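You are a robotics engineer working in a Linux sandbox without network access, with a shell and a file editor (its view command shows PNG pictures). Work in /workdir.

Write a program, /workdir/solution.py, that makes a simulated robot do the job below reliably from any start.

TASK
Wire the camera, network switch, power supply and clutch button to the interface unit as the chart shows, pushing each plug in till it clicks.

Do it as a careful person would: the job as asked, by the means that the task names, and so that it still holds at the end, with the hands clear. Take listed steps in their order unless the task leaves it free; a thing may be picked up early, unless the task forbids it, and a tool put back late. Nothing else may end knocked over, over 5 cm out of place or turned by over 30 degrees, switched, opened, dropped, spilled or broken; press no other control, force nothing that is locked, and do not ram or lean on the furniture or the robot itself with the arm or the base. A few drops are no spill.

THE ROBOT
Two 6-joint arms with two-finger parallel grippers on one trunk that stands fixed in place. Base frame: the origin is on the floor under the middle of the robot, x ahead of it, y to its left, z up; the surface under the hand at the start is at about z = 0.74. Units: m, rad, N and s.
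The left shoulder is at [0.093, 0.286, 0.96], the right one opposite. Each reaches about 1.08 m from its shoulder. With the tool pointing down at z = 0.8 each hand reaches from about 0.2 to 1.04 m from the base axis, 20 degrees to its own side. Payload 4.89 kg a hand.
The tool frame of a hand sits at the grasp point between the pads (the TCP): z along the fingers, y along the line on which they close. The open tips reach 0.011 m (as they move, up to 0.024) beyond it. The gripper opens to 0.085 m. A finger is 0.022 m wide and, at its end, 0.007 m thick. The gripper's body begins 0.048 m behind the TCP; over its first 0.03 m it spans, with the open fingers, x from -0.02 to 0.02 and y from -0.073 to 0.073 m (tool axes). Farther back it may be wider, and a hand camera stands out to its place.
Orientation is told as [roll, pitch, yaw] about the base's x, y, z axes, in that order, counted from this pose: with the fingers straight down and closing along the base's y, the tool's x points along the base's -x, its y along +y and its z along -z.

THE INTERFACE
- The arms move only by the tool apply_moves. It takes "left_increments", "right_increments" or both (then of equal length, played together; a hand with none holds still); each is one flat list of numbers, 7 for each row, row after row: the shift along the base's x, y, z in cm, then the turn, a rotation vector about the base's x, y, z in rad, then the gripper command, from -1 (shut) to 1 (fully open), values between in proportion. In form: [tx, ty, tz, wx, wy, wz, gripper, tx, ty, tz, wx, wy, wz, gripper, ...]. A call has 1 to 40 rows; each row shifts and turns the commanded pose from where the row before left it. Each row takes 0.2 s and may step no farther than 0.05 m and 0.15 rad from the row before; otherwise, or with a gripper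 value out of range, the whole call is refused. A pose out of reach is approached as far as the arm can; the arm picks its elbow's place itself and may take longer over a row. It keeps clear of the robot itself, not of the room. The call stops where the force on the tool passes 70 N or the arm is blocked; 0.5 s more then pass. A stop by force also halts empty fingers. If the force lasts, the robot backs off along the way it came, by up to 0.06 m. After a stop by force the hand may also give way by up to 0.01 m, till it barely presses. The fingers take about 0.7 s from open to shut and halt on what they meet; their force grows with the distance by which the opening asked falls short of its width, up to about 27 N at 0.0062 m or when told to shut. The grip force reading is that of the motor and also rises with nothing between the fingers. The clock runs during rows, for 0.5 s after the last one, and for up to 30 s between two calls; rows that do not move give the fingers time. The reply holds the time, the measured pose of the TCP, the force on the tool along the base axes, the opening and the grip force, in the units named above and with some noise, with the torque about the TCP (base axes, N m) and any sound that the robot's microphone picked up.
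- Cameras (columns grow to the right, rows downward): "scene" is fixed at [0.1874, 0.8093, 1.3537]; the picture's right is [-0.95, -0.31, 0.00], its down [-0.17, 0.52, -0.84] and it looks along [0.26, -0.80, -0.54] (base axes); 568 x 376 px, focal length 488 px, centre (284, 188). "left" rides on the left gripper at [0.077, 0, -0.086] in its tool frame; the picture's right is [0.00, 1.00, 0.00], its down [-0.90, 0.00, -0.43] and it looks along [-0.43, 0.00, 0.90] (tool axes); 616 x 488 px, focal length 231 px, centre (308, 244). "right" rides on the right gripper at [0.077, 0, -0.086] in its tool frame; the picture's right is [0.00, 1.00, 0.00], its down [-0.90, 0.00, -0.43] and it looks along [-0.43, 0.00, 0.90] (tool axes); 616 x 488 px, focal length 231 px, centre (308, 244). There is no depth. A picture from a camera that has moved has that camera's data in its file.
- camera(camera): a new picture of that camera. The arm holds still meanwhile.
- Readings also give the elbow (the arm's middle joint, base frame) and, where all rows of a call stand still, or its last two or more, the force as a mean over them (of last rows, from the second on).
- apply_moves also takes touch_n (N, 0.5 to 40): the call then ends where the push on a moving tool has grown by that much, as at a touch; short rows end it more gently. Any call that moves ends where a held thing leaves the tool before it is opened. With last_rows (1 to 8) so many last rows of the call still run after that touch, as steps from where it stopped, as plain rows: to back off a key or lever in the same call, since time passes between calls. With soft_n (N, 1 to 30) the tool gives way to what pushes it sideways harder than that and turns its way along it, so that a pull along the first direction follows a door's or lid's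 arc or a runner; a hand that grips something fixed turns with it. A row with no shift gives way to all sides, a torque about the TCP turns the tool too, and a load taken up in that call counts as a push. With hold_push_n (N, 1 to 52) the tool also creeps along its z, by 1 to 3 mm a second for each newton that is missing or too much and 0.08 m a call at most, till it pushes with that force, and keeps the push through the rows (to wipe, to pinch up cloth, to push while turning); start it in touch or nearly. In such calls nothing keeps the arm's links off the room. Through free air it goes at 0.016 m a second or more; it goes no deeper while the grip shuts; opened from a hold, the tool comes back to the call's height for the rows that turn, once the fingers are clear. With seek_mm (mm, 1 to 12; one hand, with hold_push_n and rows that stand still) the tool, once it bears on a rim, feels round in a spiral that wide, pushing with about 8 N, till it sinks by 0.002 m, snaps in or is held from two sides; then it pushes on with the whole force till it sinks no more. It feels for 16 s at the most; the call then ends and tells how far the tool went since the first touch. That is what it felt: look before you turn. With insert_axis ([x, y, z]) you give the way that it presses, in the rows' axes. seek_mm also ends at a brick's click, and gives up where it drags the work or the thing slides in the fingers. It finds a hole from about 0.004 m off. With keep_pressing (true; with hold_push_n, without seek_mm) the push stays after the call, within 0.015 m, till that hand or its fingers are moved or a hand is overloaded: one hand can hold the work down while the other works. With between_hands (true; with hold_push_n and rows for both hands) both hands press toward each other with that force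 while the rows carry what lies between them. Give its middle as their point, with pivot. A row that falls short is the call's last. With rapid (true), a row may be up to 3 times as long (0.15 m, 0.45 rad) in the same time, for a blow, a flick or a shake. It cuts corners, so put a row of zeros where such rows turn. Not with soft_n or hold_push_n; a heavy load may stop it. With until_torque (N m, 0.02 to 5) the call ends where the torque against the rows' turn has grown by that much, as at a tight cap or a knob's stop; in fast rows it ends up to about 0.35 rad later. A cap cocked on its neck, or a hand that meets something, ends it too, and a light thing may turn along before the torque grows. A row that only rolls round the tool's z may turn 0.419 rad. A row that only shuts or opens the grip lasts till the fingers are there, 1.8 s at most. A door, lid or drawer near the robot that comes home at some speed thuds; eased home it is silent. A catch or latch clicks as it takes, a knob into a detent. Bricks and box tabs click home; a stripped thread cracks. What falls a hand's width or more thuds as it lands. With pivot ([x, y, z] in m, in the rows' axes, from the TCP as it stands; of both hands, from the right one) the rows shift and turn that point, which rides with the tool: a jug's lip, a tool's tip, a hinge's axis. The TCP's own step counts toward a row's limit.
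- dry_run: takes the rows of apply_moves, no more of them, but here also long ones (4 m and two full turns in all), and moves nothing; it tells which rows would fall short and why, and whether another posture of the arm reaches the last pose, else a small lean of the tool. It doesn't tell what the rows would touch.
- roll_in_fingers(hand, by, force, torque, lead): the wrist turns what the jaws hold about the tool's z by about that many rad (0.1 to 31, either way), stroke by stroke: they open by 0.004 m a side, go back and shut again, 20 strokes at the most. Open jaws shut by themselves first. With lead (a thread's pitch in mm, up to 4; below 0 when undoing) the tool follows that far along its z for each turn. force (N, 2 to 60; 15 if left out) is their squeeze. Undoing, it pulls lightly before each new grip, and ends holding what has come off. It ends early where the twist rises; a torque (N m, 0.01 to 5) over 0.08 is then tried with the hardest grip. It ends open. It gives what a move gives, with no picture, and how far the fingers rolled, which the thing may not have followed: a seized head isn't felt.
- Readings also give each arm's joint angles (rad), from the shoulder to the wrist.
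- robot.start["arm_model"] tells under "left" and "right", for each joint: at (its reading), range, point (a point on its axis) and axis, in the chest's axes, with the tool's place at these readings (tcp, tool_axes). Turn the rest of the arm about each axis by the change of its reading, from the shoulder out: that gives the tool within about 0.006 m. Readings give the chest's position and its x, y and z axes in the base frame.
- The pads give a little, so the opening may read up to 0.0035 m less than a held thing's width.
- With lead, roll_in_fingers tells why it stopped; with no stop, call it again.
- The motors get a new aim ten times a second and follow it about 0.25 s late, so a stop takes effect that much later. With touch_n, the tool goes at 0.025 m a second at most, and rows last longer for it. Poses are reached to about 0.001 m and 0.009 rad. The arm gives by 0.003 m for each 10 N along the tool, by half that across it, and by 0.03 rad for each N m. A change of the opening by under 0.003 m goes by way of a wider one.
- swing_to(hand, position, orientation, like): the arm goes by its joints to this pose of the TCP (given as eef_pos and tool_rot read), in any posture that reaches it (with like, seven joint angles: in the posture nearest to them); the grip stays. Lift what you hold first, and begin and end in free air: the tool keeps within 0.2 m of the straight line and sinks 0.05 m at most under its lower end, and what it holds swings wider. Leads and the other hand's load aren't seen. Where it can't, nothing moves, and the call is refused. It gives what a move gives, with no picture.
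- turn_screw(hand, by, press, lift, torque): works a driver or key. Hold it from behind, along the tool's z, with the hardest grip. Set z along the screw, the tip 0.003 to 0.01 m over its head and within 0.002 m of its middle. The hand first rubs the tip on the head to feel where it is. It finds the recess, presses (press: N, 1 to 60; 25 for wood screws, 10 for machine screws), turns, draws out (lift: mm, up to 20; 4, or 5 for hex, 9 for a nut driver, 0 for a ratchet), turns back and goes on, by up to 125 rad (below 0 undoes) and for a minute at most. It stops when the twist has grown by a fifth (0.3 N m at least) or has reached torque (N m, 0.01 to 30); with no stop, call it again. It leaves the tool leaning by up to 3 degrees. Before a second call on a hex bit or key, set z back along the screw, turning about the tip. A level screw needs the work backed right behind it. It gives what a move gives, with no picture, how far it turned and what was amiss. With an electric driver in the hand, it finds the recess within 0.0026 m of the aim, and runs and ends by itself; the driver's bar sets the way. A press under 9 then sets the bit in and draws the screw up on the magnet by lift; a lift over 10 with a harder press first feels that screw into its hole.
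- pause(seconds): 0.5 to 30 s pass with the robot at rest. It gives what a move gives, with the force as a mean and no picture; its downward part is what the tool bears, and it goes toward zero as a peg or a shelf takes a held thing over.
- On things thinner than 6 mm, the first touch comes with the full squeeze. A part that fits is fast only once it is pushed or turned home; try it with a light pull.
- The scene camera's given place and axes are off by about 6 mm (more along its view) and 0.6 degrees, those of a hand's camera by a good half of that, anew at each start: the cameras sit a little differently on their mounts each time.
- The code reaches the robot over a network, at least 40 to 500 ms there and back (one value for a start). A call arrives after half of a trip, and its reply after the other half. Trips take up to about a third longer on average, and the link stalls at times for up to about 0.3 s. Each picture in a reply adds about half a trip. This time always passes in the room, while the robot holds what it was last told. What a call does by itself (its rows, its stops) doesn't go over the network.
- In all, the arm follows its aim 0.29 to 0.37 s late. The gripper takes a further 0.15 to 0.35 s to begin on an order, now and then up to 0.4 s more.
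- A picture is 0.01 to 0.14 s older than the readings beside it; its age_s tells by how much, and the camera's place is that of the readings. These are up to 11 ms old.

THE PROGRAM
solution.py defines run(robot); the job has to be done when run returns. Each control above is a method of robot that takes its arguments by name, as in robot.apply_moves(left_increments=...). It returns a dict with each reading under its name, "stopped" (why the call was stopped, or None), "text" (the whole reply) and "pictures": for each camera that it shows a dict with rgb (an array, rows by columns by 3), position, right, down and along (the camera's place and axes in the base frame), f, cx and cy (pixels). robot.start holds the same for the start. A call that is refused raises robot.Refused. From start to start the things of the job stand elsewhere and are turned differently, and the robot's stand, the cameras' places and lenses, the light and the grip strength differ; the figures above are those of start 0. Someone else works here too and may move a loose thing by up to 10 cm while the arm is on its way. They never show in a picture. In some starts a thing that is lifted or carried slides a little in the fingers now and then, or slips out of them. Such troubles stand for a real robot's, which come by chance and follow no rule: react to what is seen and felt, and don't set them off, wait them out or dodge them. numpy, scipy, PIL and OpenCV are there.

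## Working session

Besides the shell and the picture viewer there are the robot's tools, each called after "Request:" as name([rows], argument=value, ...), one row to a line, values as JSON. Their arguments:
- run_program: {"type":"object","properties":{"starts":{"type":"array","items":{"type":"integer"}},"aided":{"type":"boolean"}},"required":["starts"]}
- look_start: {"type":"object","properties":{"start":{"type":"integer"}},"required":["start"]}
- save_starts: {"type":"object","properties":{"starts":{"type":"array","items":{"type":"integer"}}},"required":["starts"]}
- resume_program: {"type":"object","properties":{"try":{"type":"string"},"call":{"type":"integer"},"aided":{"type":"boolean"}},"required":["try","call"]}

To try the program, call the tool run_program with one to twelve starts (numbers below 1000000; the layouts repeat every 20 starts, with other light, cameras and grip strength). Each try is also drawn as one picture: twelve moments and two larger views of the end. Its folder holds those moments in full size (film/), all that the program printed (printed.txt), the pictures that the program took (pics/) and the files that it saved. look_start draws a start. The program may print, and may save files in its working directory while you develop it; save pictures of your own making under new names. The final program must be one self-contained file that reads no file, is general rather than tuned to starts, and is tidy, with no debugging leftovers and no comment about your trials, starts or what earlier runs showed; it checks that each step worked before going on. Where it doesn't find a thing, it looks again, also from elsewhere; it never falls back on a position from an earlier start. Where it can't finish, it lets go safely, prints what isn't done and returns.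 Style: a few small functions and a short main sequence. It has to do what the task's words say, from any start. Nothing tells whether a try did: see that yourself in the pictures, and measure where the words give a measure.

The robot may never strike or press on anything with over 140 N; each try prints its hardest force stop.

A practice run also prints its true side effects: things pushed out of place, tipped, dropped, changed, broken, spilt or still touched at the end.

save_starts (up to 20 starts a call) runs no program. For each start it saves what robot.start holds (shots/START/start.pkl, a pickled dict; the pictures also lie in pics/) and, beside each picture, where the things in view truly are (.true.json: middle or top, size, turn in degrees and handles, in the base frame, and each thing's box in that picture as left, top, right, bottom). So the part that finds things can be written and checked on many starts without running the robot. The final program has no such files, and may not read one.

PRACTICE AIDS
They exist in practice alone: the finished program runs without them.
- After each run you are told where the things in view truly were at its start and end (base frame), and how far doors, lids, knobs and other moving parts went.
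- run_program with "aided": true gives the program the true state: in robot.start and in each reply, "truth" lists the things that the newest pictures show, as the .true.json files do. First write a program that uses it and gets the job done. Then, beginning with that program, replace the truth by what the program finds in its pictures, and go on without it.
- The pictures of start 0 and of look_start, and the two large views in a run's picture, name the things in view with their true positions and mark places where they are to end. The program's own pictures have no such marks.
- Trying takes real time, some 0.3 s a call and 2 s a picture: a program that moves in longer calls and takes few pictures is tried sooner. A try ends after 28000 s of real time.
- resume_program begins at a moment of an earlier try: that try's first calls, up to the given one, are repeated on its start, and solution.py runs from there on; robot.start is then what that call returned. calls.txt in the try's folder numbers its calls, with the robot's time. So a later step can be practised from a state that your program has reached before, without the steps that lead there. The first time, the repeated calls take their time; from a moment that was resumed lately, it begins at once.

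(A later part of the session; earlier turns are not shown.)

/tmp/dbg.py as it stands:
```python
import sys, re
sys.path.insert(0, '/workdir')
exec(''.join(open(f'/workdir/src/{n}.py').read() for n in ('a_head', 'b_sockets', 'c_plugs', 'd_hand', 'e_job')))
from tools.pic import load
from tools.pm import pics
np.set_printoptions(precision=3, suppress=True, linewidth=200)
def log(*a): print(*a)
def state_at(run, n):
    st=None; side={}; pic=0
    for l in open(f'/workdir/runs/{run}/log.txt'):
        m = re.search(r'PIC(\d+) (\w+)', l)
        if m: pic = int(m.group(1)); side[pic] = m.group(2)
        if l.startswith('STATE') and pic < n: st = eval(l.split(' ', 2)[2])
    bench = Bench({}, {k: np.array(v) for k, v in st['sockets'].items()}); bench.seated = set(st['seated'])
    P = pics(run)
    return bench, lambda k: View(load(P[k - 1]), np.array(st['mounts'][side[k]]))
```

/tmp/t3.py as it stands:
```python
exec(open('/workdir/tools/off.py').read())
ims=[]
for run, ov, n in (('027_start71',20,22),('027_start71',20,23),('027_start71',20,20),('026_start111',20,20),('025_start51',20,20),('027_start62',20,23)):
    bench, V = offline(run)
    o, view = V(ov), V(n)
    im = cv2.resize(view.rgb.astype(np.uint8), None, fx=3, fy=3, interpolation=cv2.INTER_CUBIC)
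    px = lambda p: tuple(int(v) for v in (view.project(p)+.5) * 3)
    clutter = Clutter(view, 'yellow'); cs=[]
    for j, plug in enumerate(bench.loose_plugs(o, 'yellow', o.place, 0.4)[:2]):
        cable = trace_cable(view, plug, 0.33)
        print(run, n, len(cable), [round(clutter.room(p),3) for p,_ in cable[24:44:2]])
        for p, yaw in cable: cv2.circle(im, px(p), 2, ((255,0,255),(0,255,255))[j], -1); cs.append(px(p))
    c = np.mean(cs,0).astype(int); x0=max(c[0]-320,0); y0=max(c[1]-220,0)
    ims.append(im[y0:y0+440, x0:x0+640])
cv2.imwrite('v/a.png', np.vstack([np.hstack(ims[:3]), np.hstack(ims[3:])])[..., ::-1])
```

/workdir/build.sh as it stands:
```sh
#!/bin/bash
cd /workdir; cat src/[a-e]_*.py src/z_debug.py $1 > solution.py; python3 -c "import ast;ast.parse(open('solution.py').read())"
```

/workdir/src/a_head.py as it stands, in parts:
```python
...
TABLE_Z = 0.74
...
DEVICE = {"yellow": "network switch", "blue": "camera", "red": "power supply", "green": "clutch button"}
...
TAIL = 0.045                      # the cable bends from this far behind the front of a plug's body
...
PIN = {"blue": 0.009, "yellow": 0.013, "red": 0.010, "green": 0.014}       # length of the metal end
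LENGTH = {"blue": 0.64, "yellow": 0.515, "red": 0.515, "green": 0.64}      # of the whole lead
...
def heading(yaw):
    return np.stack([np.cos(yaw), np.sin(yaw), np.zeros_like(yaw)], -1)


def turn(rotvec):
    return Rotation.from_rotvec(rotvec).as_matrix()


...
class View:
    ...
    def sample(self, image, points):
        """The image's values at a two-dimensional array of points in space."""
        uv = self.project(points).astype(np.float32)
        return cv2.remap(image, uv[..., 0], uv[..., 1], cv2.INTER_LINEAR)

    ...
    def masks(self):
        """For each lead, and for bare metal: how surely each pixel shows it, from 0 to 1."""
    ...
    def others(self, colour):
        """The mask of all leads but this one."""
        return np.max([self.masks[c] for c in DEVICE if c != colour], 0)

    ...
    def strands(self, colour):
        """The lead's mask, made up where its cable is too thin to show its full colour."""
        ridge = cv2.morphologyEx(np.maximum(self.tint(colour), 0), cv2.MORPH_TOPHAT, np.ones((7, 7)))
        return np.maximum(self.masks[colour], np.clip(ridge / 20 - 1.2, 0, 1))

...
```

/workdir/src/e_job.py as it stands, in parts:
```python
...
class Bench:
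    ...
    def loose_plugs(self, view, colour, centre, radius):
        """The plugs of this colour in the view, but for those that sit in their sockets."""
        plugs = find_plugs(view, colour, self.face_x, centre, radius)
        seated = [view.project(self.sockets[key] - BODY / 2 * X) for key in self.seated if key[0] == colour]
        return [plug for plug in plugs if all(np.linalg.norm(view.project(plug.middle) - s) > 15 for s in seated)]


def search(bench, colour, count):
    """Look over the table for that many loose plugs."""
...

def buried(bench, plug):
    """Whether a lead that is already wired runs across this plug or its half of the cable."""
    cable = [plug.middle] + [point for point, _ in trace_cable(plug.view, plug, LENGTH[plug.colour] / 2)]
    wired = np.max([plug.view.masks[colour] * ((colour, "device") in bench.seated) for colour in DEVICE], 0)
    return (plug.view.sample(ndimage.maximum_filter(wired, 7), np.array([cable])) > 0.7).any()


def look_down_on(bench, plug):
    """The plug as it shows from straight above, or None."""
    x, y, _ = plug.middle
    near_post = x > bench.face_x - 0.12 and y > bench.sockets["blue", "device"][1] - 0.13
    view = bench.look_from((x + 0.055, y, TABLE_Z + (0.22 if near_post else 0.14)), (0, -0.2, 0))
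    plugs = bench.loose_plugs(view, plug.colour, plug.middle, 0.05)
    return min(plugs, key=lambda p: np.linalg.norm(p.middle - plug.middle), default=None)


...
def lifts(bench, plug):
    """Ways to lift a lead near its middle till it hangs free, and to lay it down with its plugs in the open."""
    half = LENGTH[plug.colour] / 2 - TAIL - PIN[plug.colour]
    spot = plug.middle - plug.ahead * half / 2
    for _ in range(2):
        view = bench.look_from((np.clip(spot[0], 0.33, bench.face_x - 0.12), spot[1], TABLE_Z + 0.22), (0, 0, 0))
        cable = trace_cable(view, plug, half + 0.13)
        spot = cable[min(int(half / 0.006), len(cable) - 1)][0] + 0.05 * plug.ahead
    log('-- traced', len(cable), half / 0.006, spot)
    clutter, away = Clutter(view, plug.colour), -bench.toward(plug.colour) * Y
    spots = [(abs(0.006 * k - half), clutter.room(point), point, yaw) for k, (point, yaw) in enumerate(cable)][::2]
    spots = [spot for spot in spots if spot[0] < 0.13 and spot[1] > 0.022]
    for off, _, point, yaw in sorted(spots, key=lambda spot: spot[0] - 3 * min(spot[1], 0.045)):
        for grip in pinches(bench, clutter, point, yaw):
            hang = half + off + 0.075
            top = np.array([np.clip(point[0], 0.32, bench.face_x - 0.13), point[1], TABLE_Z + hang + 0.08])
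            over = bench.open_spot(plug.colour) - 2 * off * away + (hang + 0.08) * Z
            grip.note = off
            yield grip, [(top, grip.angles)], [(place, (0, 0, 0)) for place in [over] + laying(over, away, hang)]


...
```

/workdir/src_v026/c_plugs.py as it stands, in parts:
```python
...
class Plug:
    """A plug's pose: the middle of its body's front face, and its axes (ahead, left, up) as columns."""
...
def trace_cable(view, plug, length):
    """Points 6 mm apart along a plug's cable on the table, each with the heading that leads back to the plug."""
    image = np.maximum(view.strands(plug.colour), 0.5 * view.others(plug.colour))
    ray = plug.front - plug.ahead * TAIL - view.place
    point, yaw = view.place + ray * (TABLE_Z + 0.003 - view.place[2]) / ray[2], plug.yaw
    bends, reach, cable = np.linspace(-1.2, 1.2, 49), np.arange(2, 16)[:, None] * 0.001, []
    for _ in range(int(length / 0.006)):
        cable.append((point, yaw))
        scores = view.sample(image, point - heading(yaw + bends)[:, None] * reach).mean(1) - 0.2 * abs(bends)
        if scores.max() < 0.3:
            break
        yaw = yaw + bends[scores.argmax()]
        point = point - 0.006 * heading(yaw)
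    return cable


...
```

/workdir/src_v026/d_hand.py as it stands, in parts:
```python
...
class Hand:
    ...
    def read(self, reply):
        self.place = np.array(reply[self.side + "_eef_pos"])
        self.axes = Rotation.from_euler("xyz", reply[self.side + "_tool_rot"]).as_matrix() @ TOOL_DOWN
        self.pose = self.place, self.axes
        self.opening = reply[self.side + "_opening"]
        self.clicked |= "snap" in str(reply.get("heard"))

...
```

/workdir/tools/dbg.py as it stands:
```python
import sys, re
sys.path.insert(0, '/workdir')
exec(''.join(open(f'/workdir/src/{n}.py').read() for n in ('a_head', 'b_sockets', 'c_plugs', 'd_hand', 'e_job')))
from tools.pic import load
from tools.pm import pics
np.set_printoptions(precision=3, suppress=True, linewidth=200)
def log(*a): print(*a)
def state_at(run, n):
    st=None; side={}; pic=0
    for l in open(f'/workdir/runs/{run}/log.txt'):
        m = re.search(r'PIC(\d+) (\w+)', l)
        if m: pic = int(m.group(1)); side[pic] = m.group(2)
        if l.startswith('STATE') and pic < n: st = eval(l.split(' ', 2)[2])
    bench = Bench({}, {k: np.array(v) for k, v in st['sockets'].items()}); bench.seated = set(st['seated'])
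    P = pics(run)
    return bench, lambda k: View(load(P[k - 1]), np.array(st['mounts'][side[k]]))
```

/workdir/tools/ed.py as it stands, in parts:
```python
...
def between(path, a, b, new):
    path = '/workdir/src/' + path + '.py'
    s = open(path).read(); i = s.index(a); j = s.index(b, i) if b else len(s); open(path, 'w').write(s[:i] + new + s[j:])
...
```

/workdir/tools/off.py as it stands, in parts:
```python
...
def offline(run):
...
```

View /workdir/v/a.png

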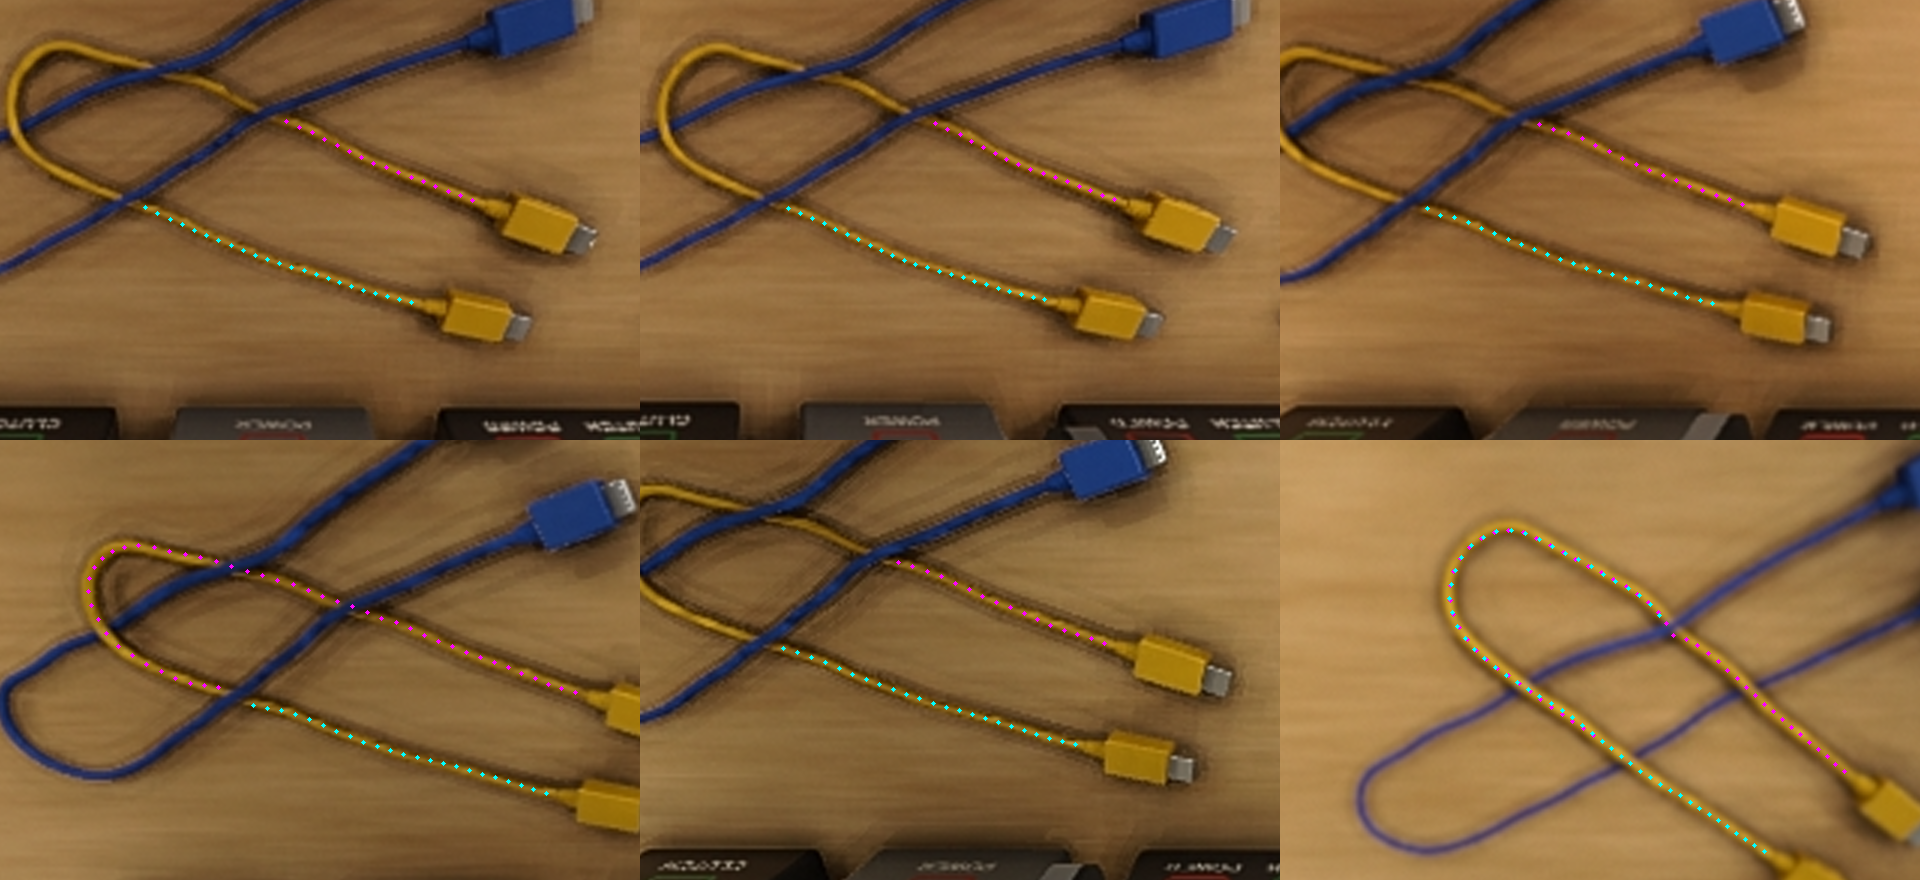

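```bash
cd /workdir && cat > tools/t_trace.py <<'EOF'
import glob, pickle, os
exec(open('/workdir/tools/dbg.py').read())
def log(*a): pass
cases = []
for d in sorted(glob.glob('/workdir/runs/02[157]_start*')):
    run = d.split('/')[-1]; pic = 0
    for l in open(d + '/log.txt'):
        m = re.search(r'PIC(\d+)', l)
        if m: pic = int(m.group(1))
        if l.startswith('STATE'): first = pic + 1
        if l.startswith('===== found') and '2 of 2' in l and pic == first: cases.append((run, first, l.split()[2]))
def trace(view, plug, length, image):
    ray = plug.front - plug.ahead * TAIL - view.place
    point, yaw = view.place + ray * (TABLE_Z + 0.003 - view.place[2]) / ray[2], plug.yaw
    bends, reach, cable = np.linspace(-1.2, 1.2, 49), np.arange(2, 16)[:, None] * 0.001, []
    for _ in range(int(length / 0.006)):
        cable.append((point, yaw))
        scores = view.sample(image, point - heading(yaw + bends)[:, None] * reach).mean(1) - 0.2 * abs(bends)
        if scores.max() < 0.3: break
        yaw = yaw + bends[scores.argmax()]; point = point - 0.006 * heading(yaw)
    return cable
res = {}
for run, n, colour in cases:
    bench, V = state_at(run, n); view = V(n)
    plugs = sorted(bench.loose_plugs(view, colour, view.place, 0.4), key=lambda p: -p.match)[:2]
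    if len(plugs) < 2: continue
    s, o = view.strands(colour), view.others(colour)
    for name, image in (('old', np.maximum(s, .5 * o)), ('3x3 .5', np.maximum(s, .5 * ndimage.maximum_filter(o, 3))), ('3x3 .4', np.maximum(s, .4 * ndimage.maximum_filter(o, 3))),
                        ('near', np.maximum(s, .5 * np.maximum(o, ndimage.maximum_filter(o, 5) * ndimage.maximum_filter(s, 7))))):
        for a, b in (plugs, plugs[::-1]):
            cable = trace(view, a, LENGTH[colour] - 2 * TAIL - 2 * PIN[colour], image)
            ok = np.linalg.norm(cable[-1][0] - (b.front - TAIL * b.ahead)) < 0.03 and len(cable) > 55
            res.setdefault(name, []).append((run, n, colour, ok, len(cable)))
for name, r in res.items():
    print(name, sum(x[3] for x in r), len(r), {c: sum(not x[3] for x in r if x[2] == c) for c in DEVICE})
    if name != 'old': print('   worse', [(x[0][4:], x[1], x[2], x[4]) for x, y in zip(r, res['old']) if y[3] and not x[3]])
EOF
time python3 tools/t_trace.py
```

```text
Still running in the background as job /tmp/bash_jobs.1000/96c5bc9b8955 (pid 8265).
```

```bash
cat /tmp/bash_jobs.1000/96c5bc9b8955/stdout /tmp/bash_jobs.1000/96c5bc9b8955/stderr
```

```text
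old 135 520 {'yellow': 107, 'blue': 34, 'red': 92, 'green': 152}
3x3 .5 136 520 {'yellow': 107, 'blue': 34, 'red': 90, 'green': 153}
   worse [('start76', 75, 'green', 67)]
3x3 .4 137 520 {'yellow': 107, 'blue': 34, 'red': 90, 'green': 152}
   worse []
near 136 520 {'yellow': 107, 'blue': 34, 'red': 91, 'green': 152}
   worse []

real	12m18.587s
user	11m43.804s
sys	0m37.924s
```

```bash
cd /workdir && python3 - <<'EOF'
s = open('tools/t_trace.py').read()
s = s.replace('''    plugs = sorted(bench.loose_plugs(view, colour, view.place, 0.4), key=lambda p: -p.match)[:2]
    if len(plugs) < 2: continue
''', '''    plugs = [Plug(colour, f, turn(y * Z)) for f, y in known[run, n]]
    if len(plugs) < 2: continue
''')
s = s.replace('''        if l.startswith('STATE'): first = pic + 1
''', '''        if l.startswith('STATE'): first = pic + 1; known[run, first] = []
        if '?survey' in l:
            at = np.array(l.split('[')[1].split(']')[0].split(), float); yaw = np.radians(float(l.split('yaw')[1].split()[0])); c = l.split()[1]
            known[run, first].append((at - heading(yaw) * (PIN[c] - 0.04) / 2, yaw))
''').replace('cases = []', 'cases = []; known = {}').replace('in known[run, n]]', 'in known[run, n][:2]]')
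s = s.replace("LENGTH[colour] - 2 * TAIL - 2 * PIN[colour], image)", "LENGTH[colour], image)")
s = s.replace("ok = np.linalg.norm(cable[-1][0] - (b.front - TAIL * b.ahead)) < 0.03 and len(cable) > 55", "ds = [np.linalg.norm(p - (b.front - TAIL * b.ahead)) for p, _ in cable[50:]] or [1]; ok = min(ds) < 0.012\n            if ok and name == 'old': lens.setdefault(colour, []).append(0.006 * (50 + np.argmin(ds)))")
s = s.replace("res = {}", "res = {}; lens = {}") + "print({c: np.percentile(v, [5, 50, 95]) for c, v in lens.items()})\n"
open('tools/t_trace.py', 'w').write(s)
EOF
time python3 tools/t_trace.py
```

```text
old 422 520 {'yellow': 29, 'blue': 32, 'red': 22, 'green': 15}
3x3 .5 434 520 {'yellow': 17, 'blue': 32, 'red': 21, 'green': 16}
   worse [('start76', 75, 'green', 67)]
3x3 .4 429 520 {'yellow': 22, 'blue': 33, 'red': 21, 'green': 15}
   worse [('start51', 28, 'blue', 72)]
near 434 520 {'yellow': 18, 'blue': 32, 'red': 21, 'green': 15}
   worse [('start36', 36, 'yellow', 22)]
{'yellow': array([0.42 , 0.426, 0.444]), 'green': array([0.546, 0.558, 0.582]), 'blue': array([0.546, 0.546, 0.552]), 'red': array([0.42 , 0.432, 0.456])}
real	0m59.710s
user	0m59.178s
sys	0m0.684s
```

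```bash
cd /workdir && cat > /tmp/e5.py <<'EOF'
from tools.ed import *
sub(C, '''0.5 * view.others(plug.colour))
    ray''', '''0.5 * ndimage.maximum_filter(view.others(plug.colour), 3))
    ray''')
between(J, 'def buried', 'def look_down_on', '''def buried(bench, plug):
    """Whether another lead lies over this plug's half of the cable, or one that is wired runs across it."""
    view = plug.view
    cable = [plug.middle] + [point for point, _ in trace_cable(view, plug, LENGTH[plug.colour] / 2)]
    wired = np.max([view.masks[colour] * ((colour, "device") in bench.seated) for colour in DEVICE], 0)
    over = ndimage.maximum_filter(view.others(plug.colour), 3) - view.strands(plug.colour)
    return (view.sample(np.maximum(ndimage.maximum_filter(wired, 7), over), np.array([cable])) > 0.7).any()


''')
sub(J, 'if spot[0] < 0.13 and spot[1] > 0.022]', 'if spot[0] < 0.13 and spot[1] > (0.022 if bench.seated else 0.014)]')
EOF
PYTHONPATH=. python3 /tmp/e5.py
python3 - <<'EOF'
s = open('/workdir/tools/t_trace.py').read()
head = s[:s.index('def trace(')]
open('/workdir/tools/t_buried.py', 'w').write(head + '''
seen = set(); out = {}
for run, n, colour in cases:
    if (run, colour) in seen: continue
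    seen.add((run, colour))
    bench, V = state_at(run, n); view = V(n); r = []
    for f, y in known[run, n][:2]:
        plug = Plug(colour, f, turn(y * Z)); plug.view = view
        cable = np.array([[plug.middle] + [point for point, _ in trace_cable(view, plug, LENGTH[plug.colour] / 2)]])
        wired = np.max([view.masks[c] * ((c, "device") in bench.seated) for c in DEVICE], 0)
        over = ndimage.maximum_filter(view.others(plug.colour), 3) - view.strands(plug.colour)
        r.append((view.sample(ndimage.maximum_filter(wired, 7), cable).max(), view.sample(over, cable).max()))
    r = np.max(r, 0); out.setdefault((int(run.split('start')[1]) % 20, run), []).append(f'{colour[0]} {r[0]:.1f}/{r[1]:.2f}')
for k in sorted(out): print(k, *out[k], sep='  ')
''')
EOF
python3 tools/t_buried.py
cat > /tmp/t4.py <<'EOF'
exec(open('/workdir/tools/off.py').read())
for run, ov, n in (('027_start71',20,23),('027_start71',20,21),('026_start111',20,20),('026_start111',20,21),('025_start51',20,21),('027_start62',20,23)):
    bench, V = offline(run); o = V(ov); bench.look_from = lambda *a: V(n)
    for plug in bench.loose_plugs(o, 'yellow', np.array([bench.face_x - .06, bench.middle_y - .1]), 0.1)[:2]:
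        ways = list(islice(lifts(bench, plug), 40))
        print(run, n, buried(bench, plug), len(ways), [(w[0].pad, w[0].angles, w[0].note) for w in ways[:1]])
EOF
python3 /tmp/t4.py
```

```text
(0, '025_start40')  y 0.0/-0.87  b 0.0/-0.88  r 1.0/1.00  g 1.0/1.00
(1, '021_start21')  y 0.0/-0.82  b 0.0/-0.97  r 0.0/-0.89  g 1.0/1.00
(1, '025_start41')  y 0.0/-0.70  b 0.0/-0.99  r 0.0/-0.90  g 1.0/1.00
(2, '021_start22')  y 0.0/1.00  b 1.0/1.00  r 1.0/1.00  g 1.0/1.00
(2, '027_start62')  y 0.0/1.00  b 0.0/-0.99  r 1.0/1.00  g 1.0/1.00
(3, '021_start23')  y 0.0/-0.13  b 0.0/-0.34  r 1.0/1.00  g 1.0/1.00
(4, '025_start44')  y 0.0/-0.79  b 0.0/-1.00  r 1.0/1.00  g 1.0/1.00
(5, '021_start25')  y 0.0/-0.51  b 0.0/-0.99  r 1.0/1.00  g 1.0/1.00
(6, '021_start26')  y 0.0/-0.92  b 0.0/-0.95  r 0.0/-0.83  g 1.0/1.00
(6, '025_start46')  y 0.0/-0.89  b 0.0/-0.98  r 0.7/-0.97  g 1.0/1.00
(7, '021_start27')  y 0.0/-0.92  b 0.0/0.00  r 1.0/1.00  g 1.0/1.00
(7, '027_start67')  y 0.0/-0.86  b 0.0/-0.85  r 1.0/1.00  g 1.0/1.00
(8, '021_start28')  y 0.0/-0.78  b 0.0/-0.99  r 1.0/1.00  g 1.0/1.00
(8, '025_start48')  y 0.0/-0.83  b 0.0/-0.98  r 1.0/1.00  g 1.0/1.00
(9, '025_start49')  y 0.0/-0.97  b 0.0/-0.99  r 1.0/1.00  g 1.0/1.00
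(9, '027_start69')  y 0.0/-0.97  b 0.0/-0.97  r 1.0/1.00  g 1.0/1.00
(11, '021_start31')  y 0.0/1.00  b 1.0/0.62  r 0.0/-0.90  g 1.0/1.00
(11, '025_start51')  y 0.0/1.00  b 1.0/-0.80  r 1.0/1.00  g 1.0/1.00
(11, '027_start71')  y 0.0/1.00  r 1.0/1.00  g 1.0/1.00
(12, '021_start32')  y 0.0/-0.37  b 0.0/-0.69  r 1.0/1.00  g 1.0/1.00
(12, '025_start52')  y 0.0/-0.39  b 0.0/-0.74  r 1.0/1.00  g 1.0/1.00
(12, '027_start72')  y 0.0/-0.38  b 0.0/-0.58  r 1.0/1.00  g 1.0/1.00
(13, '025_start53')  y 0.0/-0.75  b 0.0/-0.85  r 1.0/1.00  g 1.0/1.00
(16, '021_start36')  y 0.0/-0.83  b 0.0/-0.16  r 1.0/1.00  g 1.0/1.00
(16, '025_start56')  y 0.0/-0.76  b 0.0/-0.96  r 1.0/1.00  g 1.0/1.00
(16, '027_start76')  y 0.0/-0.75  b 0.0/-0.33  r 1.0/1.00  g 1.0/1.00
(17, '027_start77')  y 0.0/-0.79  b 0.0/-0.90  r 1.0/1.00  g 1.0/1.00
(18, '021_start38')  y 0.0/-0.56  b 0.0/-0.98  r 1.0/1.00  g 1.0/1.00
(18, '025_start58')  y 0.0/-0.71  b 0.0/-0.96  r 1.0/1.00  g 1.0/1.00
(18, '027_start78')  y 0.0/-0.94  b 0.0/-0.84  r 1.0/1.00  g 1.0/1.00
(19, '021_start39')  y 0.0/-0.64  b 0.0/-0.98  r 1.0/1.00  g 1.0/1.00
(19, '025_start59')  y 0.0/-0.82  b 0.0/-0.96  r 1.0/1.00  g 1.0/1.00
027_start71 23 True 0 []
027_start71 23 True 16 [(array([ 0.581, -0.213,  0.743]), array([1.127, 0.   , 0.   ]), 0.1155)]
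027_start71 21 True 6 [(array([ 0.499, -0.304,  0.743]), array([-0.972,  0.   ,  0.   ]), 0.004500000000000004)]
027_start71 21 True 34 [(array([ 0.498, -0.303,  0.743]), array([-0.773,  0.   ,  0.   ]), 0.028499999999999998)]
026_start111 20 True 6 [(array([ 0.494, -0.294,  0.743]), array([-1.352,  0.   ,  0.   ]), 0.007500000000000007)]
026_start111 20 True 36 [(array([ 0.544, -0.292,  0.743]), array([1.08, 0.  , 0.  ]), 0.0315)]
026_start111 21 True 0 []
026_start111 21 True 28 [(array([ 0.497, -0.303,  0.743]), array([-0.77,  0.  ,  0.  ]), 0.028499999999999998)]
025_start51 21 True 0 []
025_start51 21 True 34 [(array([ 0.498, -0.302,  0.743]), array([-0.809,  0.   ,  0.   ]), 0.028499999999999998)]
027_start62 23 True 40 [(array([ 0.409, -0.387,  0.743]), array([-1.185,  0.   ,  0.   ]), 0.004500000000000004)]
027_start62 23 False 40 [(array([ 0.427, -0.4  ,  0.743]), array([-0.218,  0.   ,  0.   ]), 0.004500000000000004)]
```

```bash
cd /workdir && sed -i "s/for run, ov, n in .*/for run, ov, n in (('027_start71',20,22),('027_start71',20,23),('027_start71',20,21),('026_start111',20,21),('025_start51',20,21),('025_start51',20,20)):/; s/bench.loose_plugs(o, 'yellow', o.place, 0.4)/bench.loose_plugs(o, 'yellow', np.array([bench.face_x - .06, bench.middle_y - .1]), 0.1)/; s/round(clutter.room(p),3)/round(float(clutter.room(p)),3)/; s/x0=max(c\[0\]-320,0); y0=max(c\[1\]-220,0)/x0=max(c[0]-360,0); y0=max(c[1]-220,0)/" /tmp/t3.py && python3 /tmp/t3.py
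```

```text
027_start71 22 55 [0.002, 0.003, 0.007, 0.014, 0.018, 0.018, 0.013, 0.005, 0.009, 0.018]
027_start71 22 55 [0.002, 0.009, 0.019, 0.017, 0.007, 0.006, 0.014, 0.019, 0.018, 0.013]
027_start71 23 55 [0.002, 0.003, 0.008, 0.014, 0.018, 0.017, 0.012, 0.005, 0.009, 0.018]
027_start71 23 55 [0.002, 0.009, 0.018, 0.017, 0.008, 0.005, 0.013, 0.018, 0.018, 0.013]
027_start71 21 55 [0.002, 0.004, 0.008, 0.016, 0.02, 0.021, 0.016, 0.008, 0.006, 0.013]
027_start71 21 55 [0.002, 0.009, 0.02, 0.013, 0.004, 0.009, 0.017, 0.021, 0.02, 0.015]
026_start111 21 55 [0.002, 0.003, 0.008, 0.016, 0.021, 0.021, 0.016, 0.009, 0.006, 0.014]
026_start111 21 55 [0.002, 0.009, 0.019, 0.013, 0.005, 0.009, 0.016, 0.021, 0.02, 0.015]
025_start51 21 55 [0.002, 0.003, 0.009, 0.016, 0.021, 0.021, 0.016, 0.008, 0.006, 0.013]
025_start51 21 55 [0.002, 0.009, 0.02, 0.013, 0.005, 0.01, 0.017, 0.021, 0.02, 0.014]
025_start51 20 55 [0.002, 0.003, 0.009, 0.016, 0.02, 0.019, 0.015, 0.008, 0.008, 0.016]
025_start51 20 55 [0.003, 0.011, 0.021, 0.015, 0.006, 0.009, 0.016, 0.02, 0.02, 0.015]
```

View /workdir/v/a.png

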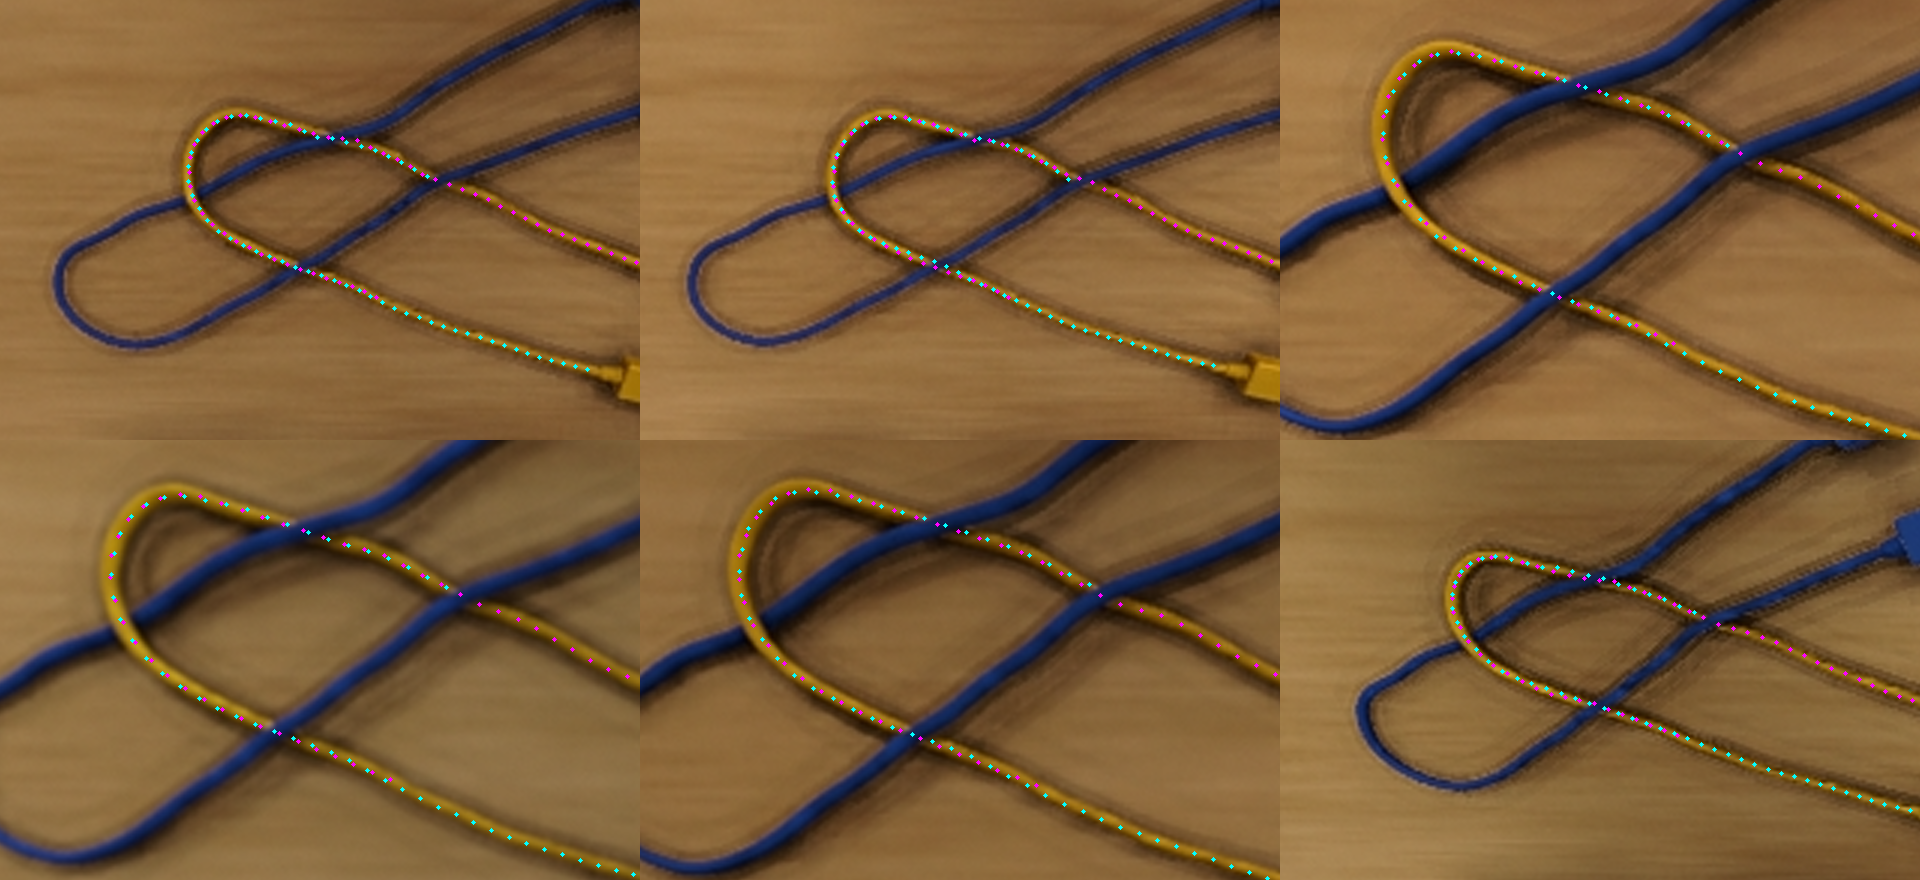

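```bash
cd /workdir && ./build.sh
```

```text
(no output)
```

Request:
run_program(starts=[91,71,31,51,11,82,42,22], aided=true)

```text
start 91: the program ran to its end; ended at 1439 s after 650 calls; force stops 0; side effects: none; picture: runs/028_start91/film.png
truly, at the start (base frame, m): blue lead middle [0.527, -0.259, 0.744]; blue plug middle [0.482, -0.101, 0.747], turned 17.0 degrees; blue plug middle [0.44, -0.123, 0.747], turned 26.0 degrees; yellow lead middle [0.544, -0.219, 0.743]; yellow plug middle [0.611, -0.104, 0.747], turned -13.0 degrees; yellow plug middle [0.565, -0.083, 0.747], turned -19.0 degrees; red lead middle [0.424, 0.147, 0.743]; red plug middle [0.483, 0.027, 0.747], turned -165.0 degrees; red plug middle [0.435, 0.014, 0.747], turned -165.0 degrees; green lead middle [0.563, 0.166, 0.743]; green plug middle [0.609, 0.007, 0.747], turned -173.0 degrees; green plug middle [0.559, 0.001, 0.747], turned -173.0 degrees; thumb nut middle [0.63, -0.58, 0.747], turned -90.0 degrees; gear cover middle [0.73, -0.59, 0.76], turned -90.0 degrees; thumb nut middle [0.63, -0.64, 0.747], turned -90.0 degrees; new pinion middle [0.5, -0.65, 0.751], turned -90.0 degrees
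truly, at the end (base frame, m): blue lead middle [0.508, 0.171, 0.754]; blue plug middle [0.649, 0.026, 0.78], turned -91.0 degrees; blue plug middle [0.65, 0.325, 0.78], turned -90.0 degrees; yellow lead middle [0.524, 0.131, 0.758]; yellow plug middle [0.651, 0.078, 0.779], turned -91.0 degrees; yellow plug middle [0.651, 0.2, 0.78], turned -89.0 degrees; red lead middle [0.449, -0.073, 0.746]; red plug middle [0.648, -0.078, 0.78], turned 91.0 degrees; red plug middle [0.35, -0.055, 0.585], turned -67.0 degrees; green lead middle [0.509, -0.155, 0.76]; green plug middle [0.652, -0.026, 0.78], turned -90.0 degrees; green plug middle [0.652, -0.325, 0.78], turned -90.0 degrees; new pinion middle [0.5, -0.65, 0.751], turned -90.0 degrees; toothed slide middle [0.475, -0.751, 0.76], turned -90.0 degrees; thumb nut middle [0.63, -0.58, 0.747], turned -90.0 degrees; thumb nut middle [0.63, -0.64, 0.747], turned -90.0 degrees
Not done: the red lead is not plugged into the power supply.

start 71: the program ran to its end; ended at 1003 s after 431 calls; force stops 0; side effects: none; picture: runs/028_start71/film.png
truly, at the start (base frame, m): blue lead middle [0.527, -0.259, 0.744]; blue plug middle [0.482, -0.101, 0.747], turned 17.0 degrees; blue plug middle [0.44, -0.123, 0.747], turned 26.0 degrees; yellow lead middle [0.544, -0.219, 0.743]; yellow plug middle [0.611, -0.104, 0.747], turned -13.0 degrees; yellow plug middle [0.565, -0.083, 0.747], turned -19.0 degrees; red lead middle [0.424, 0.147, 0.743]; red plug middle [0.483, 0.027, 0.747], turned -165.0 degrees; red plug middle [0.435, 0.014, 0.747], turned -165.0 degrees; green lead middle [0.563, 0.166, 0.743]; green plug middle [0.609, 0.007, 0.747], turned -173.0 degrees; green plug middle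 [0.559, 0.001, 0.747], turned -173.0 degrees; light switch rocker middle [1.085, 0.25, 1.123], turned to 7.0 degrees (shut -7.0, open 7.0)
truly, at the end (base frame, m): blue lead middle [0.508, 0.173, 0.756]; blue plug middle [0.649, 0.026, 0.78], turned -90.0 degrees; blue plug middle [0.649, 0.325, 0.78], turned -90.0 degrees; yellow lead middle [0.524, 0.138, 0.758]; yellow plug middle [0.651, 0.078, 0.78], turned -90.0 degrees; yellow plug middle [0.651, 0.2, 0.78], turned -90.0 degrees; red lead middle [0.523, -0.145, 0.762]; red plug middle [0.65, -0.2, 0.78], turned 90.0 degrees; red plug middle [0.65, -0.078, 0.78], turned 90.0 degrees; green lead middle [0.507, -0.167, 0.756]; green plug middle [0.652, -0.026, 0.78], turned -90.0 degrees; green plug middle [0.652, -0.325, 0.78], turned -90.0 degrees; new pinion middle [0.5, -0.65, 0.751], turned -90.0 degrees; toothed slide middle [0.475, -0.751, 0.76], turned -90.0 degrees; thumb nut middle [0.63, -0.58, 0.747], turned -90.0 degrees; thumb nut middle [0.63, -0.64, 0.747], turned -90.0 degrees
truly, parts that move: light switch rocker turns from -7 (shut) to 7 (open) degrees: 7 at the start, 7 to 7 on the way, 7 at the end

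start 31: the program ran to its end; ended at 894 s after 441 calls; force stops 0; side effects: none; picture: runs/028_start31/film.png
truly, at the start (base frame, m): blue lead middle [0.527, -0.259, 0.744]; blue plug middle [0.482, -0.101, 0.747], turned 17.0 degrees; blue plug middle [0.44, -0.123, 0.747], turned 26.0 degrees; yellow lead middle [0.544, -0.219, 0.743]; yellow plug middle [0.611, -0.104, 0.747], turned -13.0 degrees; yellow plug middle [0.565, -0.083, 0.747], turned -19.0 degrees; red lead middle [0.424, 0.147, 0.743]; red plug middle [0.483, 0.027, 0.747], turned -165.0 degrees; red plug middle [0.435, 0.014, 0.747], turned -165.0 degrees; green lead middle [0.563, 0.166, 0.743]; green plug middle [0.609, 0.007, 0.747], turned -173.0 degrees; green plug middle [0.559, 0.001, 0.747], turned -173.0 degrees; wiring chart middle [0.961, -0.133, 0.873], turned -90.0 degrees; thumb nut middle [0.63, -0.58, 0.747], turned -90.0 degrees; gear cover middle [0.73, -0.59, 0.76], turned -90.0 degrees
truly, at the end (base frame, m): blue lead middle [0.508, 0.169, 0.754]; blue plug middle [0.649, 0.026, 0.78], turned -90.0 degrees; blue plug middle [0.649, 0.325, 0.78], turned -90.0 degrees; yellow lead middle [0.523, 0.132, 0.76]; yellow plug middle [0.651, 0.078, 0.78], turned -89.0 degrees; yellow plug middle [0.651, 0.2, 0.78], turned -90.0 degrees; red lead middle [0.523, -0.146, 0.761]; red plug middle [0.65, -0.2, 0.78], turned 90.0 degrees; red plug middle [0.65, -0.078, 0.78], turned 90.0 degrees; green lead middle [0.507, -0.167, 0.756]; green plug middle [0.652, -0.026, 0.78], turned -90.0 degrees; green plug middle [0.652, -0.325, 0.78], turned -90.0 degrees; new pinion middle [0.5, -0.65, 0.751], turned -90.0 degrees; toothed slide middle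 [0.475, -0.751, 0.76], turned -90.0 degrees; thumb nut middle [0.63, -0.58, 0.747], turned -90.0 degrees; thumb nut middle [0.63, -0.64, 0.747], turned -90.0 degrees

start 51: the program ran to its end; ended at 726 s after 346 calls; force stops 0; side effects: none; picture: runs/028_start51/film.png
truly, at the start (base frame, m): blue lead middle [0.527, -0.259, 0.744]; blue plug middle [0.482, -0.101, 0.747], turned 17.0 degrees; blue plug middle [0.44, -0.123, 0.747], turned 26.0 degrees; yellow lead middle [0.544, -0.219, 0.743]; yellow plug middle [0.611, -0.104, 0.747], turned -13.0 degrees; yellow plug middle [0.565, -0.083, 0.747], turned -19.0 degrees; red lead middle [0.424, 0.147, 0.743]; red plug middle [0.483, 0.027, 0.747], turned -165.0 degrees; red plug middle [0.435, 0.014, 0.747], turned -165.0 degrees; green lead middle [0.563, 0.166, 0.743]; green plug middle [0.609, 0.007, 0.747], turned -173.0 degrees; green plug middle [0.559, 0.001, 0.747], turned -173.0 degrees; gear cover middle [0.73, -0.59, 0.76], turned -90.0 degrees; thumb nut middle [0.63, -0.58, 0.747], turned -90.0 degrees; thumb nut middle [0.63, -0.64, 0.747], turned -90.0 degrees; wiring chart middle [0.961, -0.133, 0.873], turned -90.0 degrees
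truly, at the end (base frame, m): blue lead middle [0.595, 0.137, 0.772]; blue plug middle [0.649, 0.325, 0.781], turned -90.0 degrees; blue plug middle [0.648, 0.025, 0.781], turned -87.0 degrees; yellow lead middle [0.524, 0.135, 0.755]; yellow plug middle [0.651, 0.078, 0.78], turned -91.0 degrees; yellow plug middle [0.652, 0.2, 0.78], turned -90.0 degrees; red lead middle [0.522, -0.141, 0.759]; red plug middle [0.65, -0.078, 0.78], turned -90.0 degrees; red plug middle [0.65, -0.2, 0.78], turned -90.0 degrees; green lead middle [0.507, -0.168, 0.754]; green plug middle [0.652, -0.026, 0.78], turned -90.0 degrees; green plug middle [0.652, -0.325, 0.78], turned -90.0 degrees; new pinion middle [0.5, -0.65, 0.751], turned -90.0 degrees; toothed slide middle [0.475, -0.751, 0.76], turned -90.0 degrees; thumb nut middle [0.63, -0.58, 0.747], turned -90.0 degrees; thumb nut middle [0.63, -0.64, 0.747], turned -90.0 degrees

start 11: the program ran to its end; ended at 1032 s after 491 calls; force stops 0; side effects: none; picture: runs/028_start11/film.png
truly, at the start (base frame, m): blue lead middle [0.527, -0.259, 0.744]; blue plug middle [0.482, -0.101, 0.747], turned 17.0 degrees; blue plug middle [0.44, -0.123, 0.747], turned 26.0 degrees; yellow lead middle [0.544, -0.219, 0.743]; yellow plug middle [0.611, -0.104, 0.747], turned -13.0 degrees; yellow plug middle [0.565, -0.083, 0.747], turned -19.0 degrees; red lead middle [0.424, 0.147, 0.743]; red plug middle [0.483, 0.027, 0.747], turned -165.0 degrees; red plug middle [0.435, 0.014, 0.747], turned -165.0 degrees; green lead middle [0.563, 0.166, 0.743]; green plug middle [0.609, 0.007, 0.747], turned -173.0 degrees; green plug middle [0.559, 0.001, 0.747], turned -173.0 degrees; wiring chart middle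 [0.961, -0.133, 0.873], turned -90.0 degrees
truly, at the end (base frame, m): blue lead middle [0.507, 0.172, 0.755]; blue plug middle [0.649, 0.026, 0.779], turned -91.0 degrees; blue plug middle [0.649, 0.324, 0.78], turned -87.0 degrees; yellow lead middle [0.524, 0.136, 0.758]; yellow plug middle [0.651, 0.078, 0.78], turned -90.0 degrees; yellow plug middle [0.651, 0.2, 0.78], turned -90.0 degrees; red lead middle [0.523, -0.131, 0.772]; red plug middle [0.649, -0.078, 0.779], turned -80.0 degrees; red plug middle [0.65, -0.2, 0.78], turned -90.0 degrees; green lead middle [0.508, -0.166, 0.755]; green plug middle [0.652, -0.026, 0.78], turned -90.0 degrees; green plug middle [0.652, -0.325, 0.78], turned -90.0 degrees; new pinion middle [0.5, -0.65, 0.751], turned -90.0 degrees; toothed slide middle [0.475, -0.751, 0.76], turned -90.0 degrees; thumb nut middle [0.63, -0.58, 0.747], turned -90.0 degrees; thumb nut middle [0.63, -0.64, 0.747], turned -90.0 degrees

start 82: the program ran to its end; ended at 682 s after 327 calls; force stops 0; side effects: none; picture: runs/028_start82/film.png
truly, at the start (base frame, m): blue lead middle [0.484, -0.334, 0.743]; blue plug middle [0.427, -0.18, 0.747], turned 28.0 degrees; blue plug middle [0.384, -0.206, 0.747], turned 30.0 degrees; yellow lead middle [0.473, -0.317, 0.745]; yellow plug middle [0.572, -0.225, 0.747], turned -33.0 degrees; yellow plug middle [0.531, -0.195, 0.747], turned -37.0 degrees; red lead middle [0.425, 0.108, 0.743]; red plug middle [0.423, -0.025, 0.747], turned 169.0 degrees; red plug middle [0.374, -0.015, 0.747], turned 169.0 degrees; green lead middle [0.568, 0.072, 0.743]; green plug middle [0.55, -0.096, 0.747], turned 146.0 degrees; green plug middle [0.509, -0.068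, 0.747], turned 146.0 degrees; wiring chart middle [0.878, -0.285, 0.873], turned -95.0 degrees; thumb nut middle [0.58, -0.68, 0.747], turned -90.0 degrees; gear cover middle [0.68, -0.69, 0.76], turned -90.0 degrees
truly, at the end (base frame, m): blue lead middle [0.458, 0.071, 0.756]; blue plug middle [0.599, -0.074, 0.78], turned -91.0 degrees; blue plug middle [0.599, 0.225, 0.781], turned -88.0 degrees; yellow lead middle [0.472, 0.046, 0.759]; yellow plug middle [0.601, -0.022, 0.78], turned -90.0 degrees; yellow plug middle [0.601, 0.1, 0.78], turned -90.0 degrees; red lead middle [0.472, -0.233, 0.757]; red plug middle [0.6, -0.178, 0.78], turned -90.0 degrees; red plug middle [0.6, -0.3, 0.78], turned -90.0 degrees; green lead middle [0.461, -0.294, 0.757]; green plug middle [0.602, -0.126, 0.78], turned -90.0 degrees; green plug middle [0.602, -0.425, 0.78], turned -90.0 degrees; new pinion middle [0.45, -0.75, 0.751], turned -90.0 degrees; thumb nut middle [0.58, -0.68, 0.747], turned -90.0 degrees; thumb nut middle [0.58, -0.74, 0.747], turned -90.0 degrees; toothed slide middle [0.425, -0.851, 0.76], turned -90.0 degrees

start 42: the program ran to its end; ended at 666 s after 323 calls; force stops 0; side effects: none; picture: runs/028_start42/film.png
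truly, at the start (base frame, m): blue lead middle [0.484, -0.334, 0.743]; blue plug middle [0.427, -0.18, 0.747], turned 28.0 degrees; blue plug middle [0.384, -0.206, 0.747], turned 30.0 degrees; yellow lead middle [0.473, -0.317, 0.745]; yellow plug middle [0.572, -0.225, 0.747], turned -33.0 degrees; yellow plug middle [0.531, -0.195, 0.747], turned -37.0 degrees; red lead middle [0.425, 0.108, 0.743]; red plug middle [0.423, -0.025, 0.747], turned 169.0 degrees; red plug middle [0.374, -0.015, 0.747], turned 169.0 degrees; green lead middle [0.568, 0.072, 0.743]; green plug middle [0.55, -0.096, 0.747], turned 146.0 degrees; green plug middle [0.509, -0.068, 0.747], turned 146.0 degrees; wiring chart middle [0.878, -0.285, 0.873], turned -95.0 degrees; thumb nut middle [0.58, -0.68, 0.747], turned -90.0 degrees; gear cover middle [0.68, -0.69, 0.76], turned -90.0 degrees; thumb nut middle [0.58, -0.74, 0.747], turned -90.0 degrees
truly, at the end (base frame, m): blue lead middle [0.458, 0.071, 0.754]; blue plug middle [0.599, -0.074, 0.78], turned -90.0 degrees; blue plug middle [0.599, 0.225, 0.78], turned -90.0 degrees; yellow lead middle [0.472, 0.045, 0.758]; yellow plug middle [0.601, -0.022, 0.78], turned -90.0 degrees; yellow plug middle [0.601, 0.1, 0.78], turned -90.0 degrees; red lead middle [0.472, -0.236, 0.758]; red plug middle [0.6, -0.178, 0.78], turned -90.0 degrees; red plug middle [0.6, -0.3, 0.78], turned -90.0 degrees; green lead middle [0.46, -0.292, 0.757]; green plug middle [0.602, -0.126, 0.78], turned -90.0 degrees; green plug middle [0.602, -0.425, 0.78], turned -90.0 degrees; new pinion middle [0.45, -0.75, 0.751], turned -90.0 degrees; thumb nut middle [0.58, -0.68, 0.747], turned -90.0 degrees; thumb nut middle [0.58, -0.74, 0.747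], turned -90.0 degrees; toothed slide middle [0.425, -0.851, 0.76], turned -90.0 degrees

start 22: the program ran to its end; ended at 782 s after 347 calls; force stops 0; side effects: none; picture: runs/028_start22/film.png
truly, at the start (base frame, m): blue lead middle [0.484, -0.334, 0.743]; blue plug middle [0.427, -0.18, 0.747], turned 28.0 degrees; blue plug middle [0.384, -0.206, 0.747], turned 30.0 degrees; yellow lead middle [0.473, -0.318, 0.745]; yellow plug middle [0.572, -0.225, 0.747], turned -33.0 degrees; yellow plug middle [0.531, -0.195, 0.747], turned -37.0 degrees; red lead middle [0.425, 0.108, 0.743]; red plug middle [0.423, -0.025, 0.747], turned 169.0 degrees; red plug middle [0.374, -0.015, 0.747], turned 168.0 degrees; green lead middle [0.568, 0.072, 0.743]; green plug middle [0.55, -0.097, 0.747], turned 146.0 degrees; green plug middle [0.509, -0.068, 0.747], turned 146.0 degrees; wiring chart middle [0.878, -0.285, 0.873], turned -95.0 degrees; gear cover middle [0.68, -0.69, 0.76], turned -90.0 degrees; thumb nut middle [0.58, -0.68, 0.747], turned -90.0 degrees
truly, at the end (base frame, m): blue lead middle [0.458, 0.07, 0.754]; blue plug middle [0.599, -0.074, 0.78], turned -90.0 degrees; blue plug middle [0.599, 0.225, 0.78], turned -90.0 degrees; yellow lead middle [0.472, 0.042, 0.759]; yellow plug middle [0.601, -0.022, 0.78], turned -90.0 degrees; yellow plug middle [0.601, 0.1, 0.78], turned -90.0 degrees; red lead middle [0.472, -0.234, 0.758]; red plug middle [0.599, -0.178, 0.781], turned -90.0 degrees; red plug middle [0.6, -0.3, 0.78], turned -90.0 degrees; green lead middle [0.459, -0.292, 0.757]; green plug middle [0.602, -0.126, 0.78], turned -90.0 degrees; green plug middle [0.602, -0.425, 0.78], turned -90.0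 degrees; new pinion middle [0.45, -0.75, 0.751], turned -90.0 degrees; thumb nut middle [0.58, -0.68, 0.747], turned -90.0 degrees; thumb nut middle [0.58, -0.74, 0.747], turned -90.0 degrees; toothed slide middle [0.425, -0.851, 0.76], turned -90.0 degrees
truly, parts that move: light switch rocker turns from -7 (shut) to 7 (open) degrees: 7 at the start, 7 to 7 on the way, 7 at the end
```

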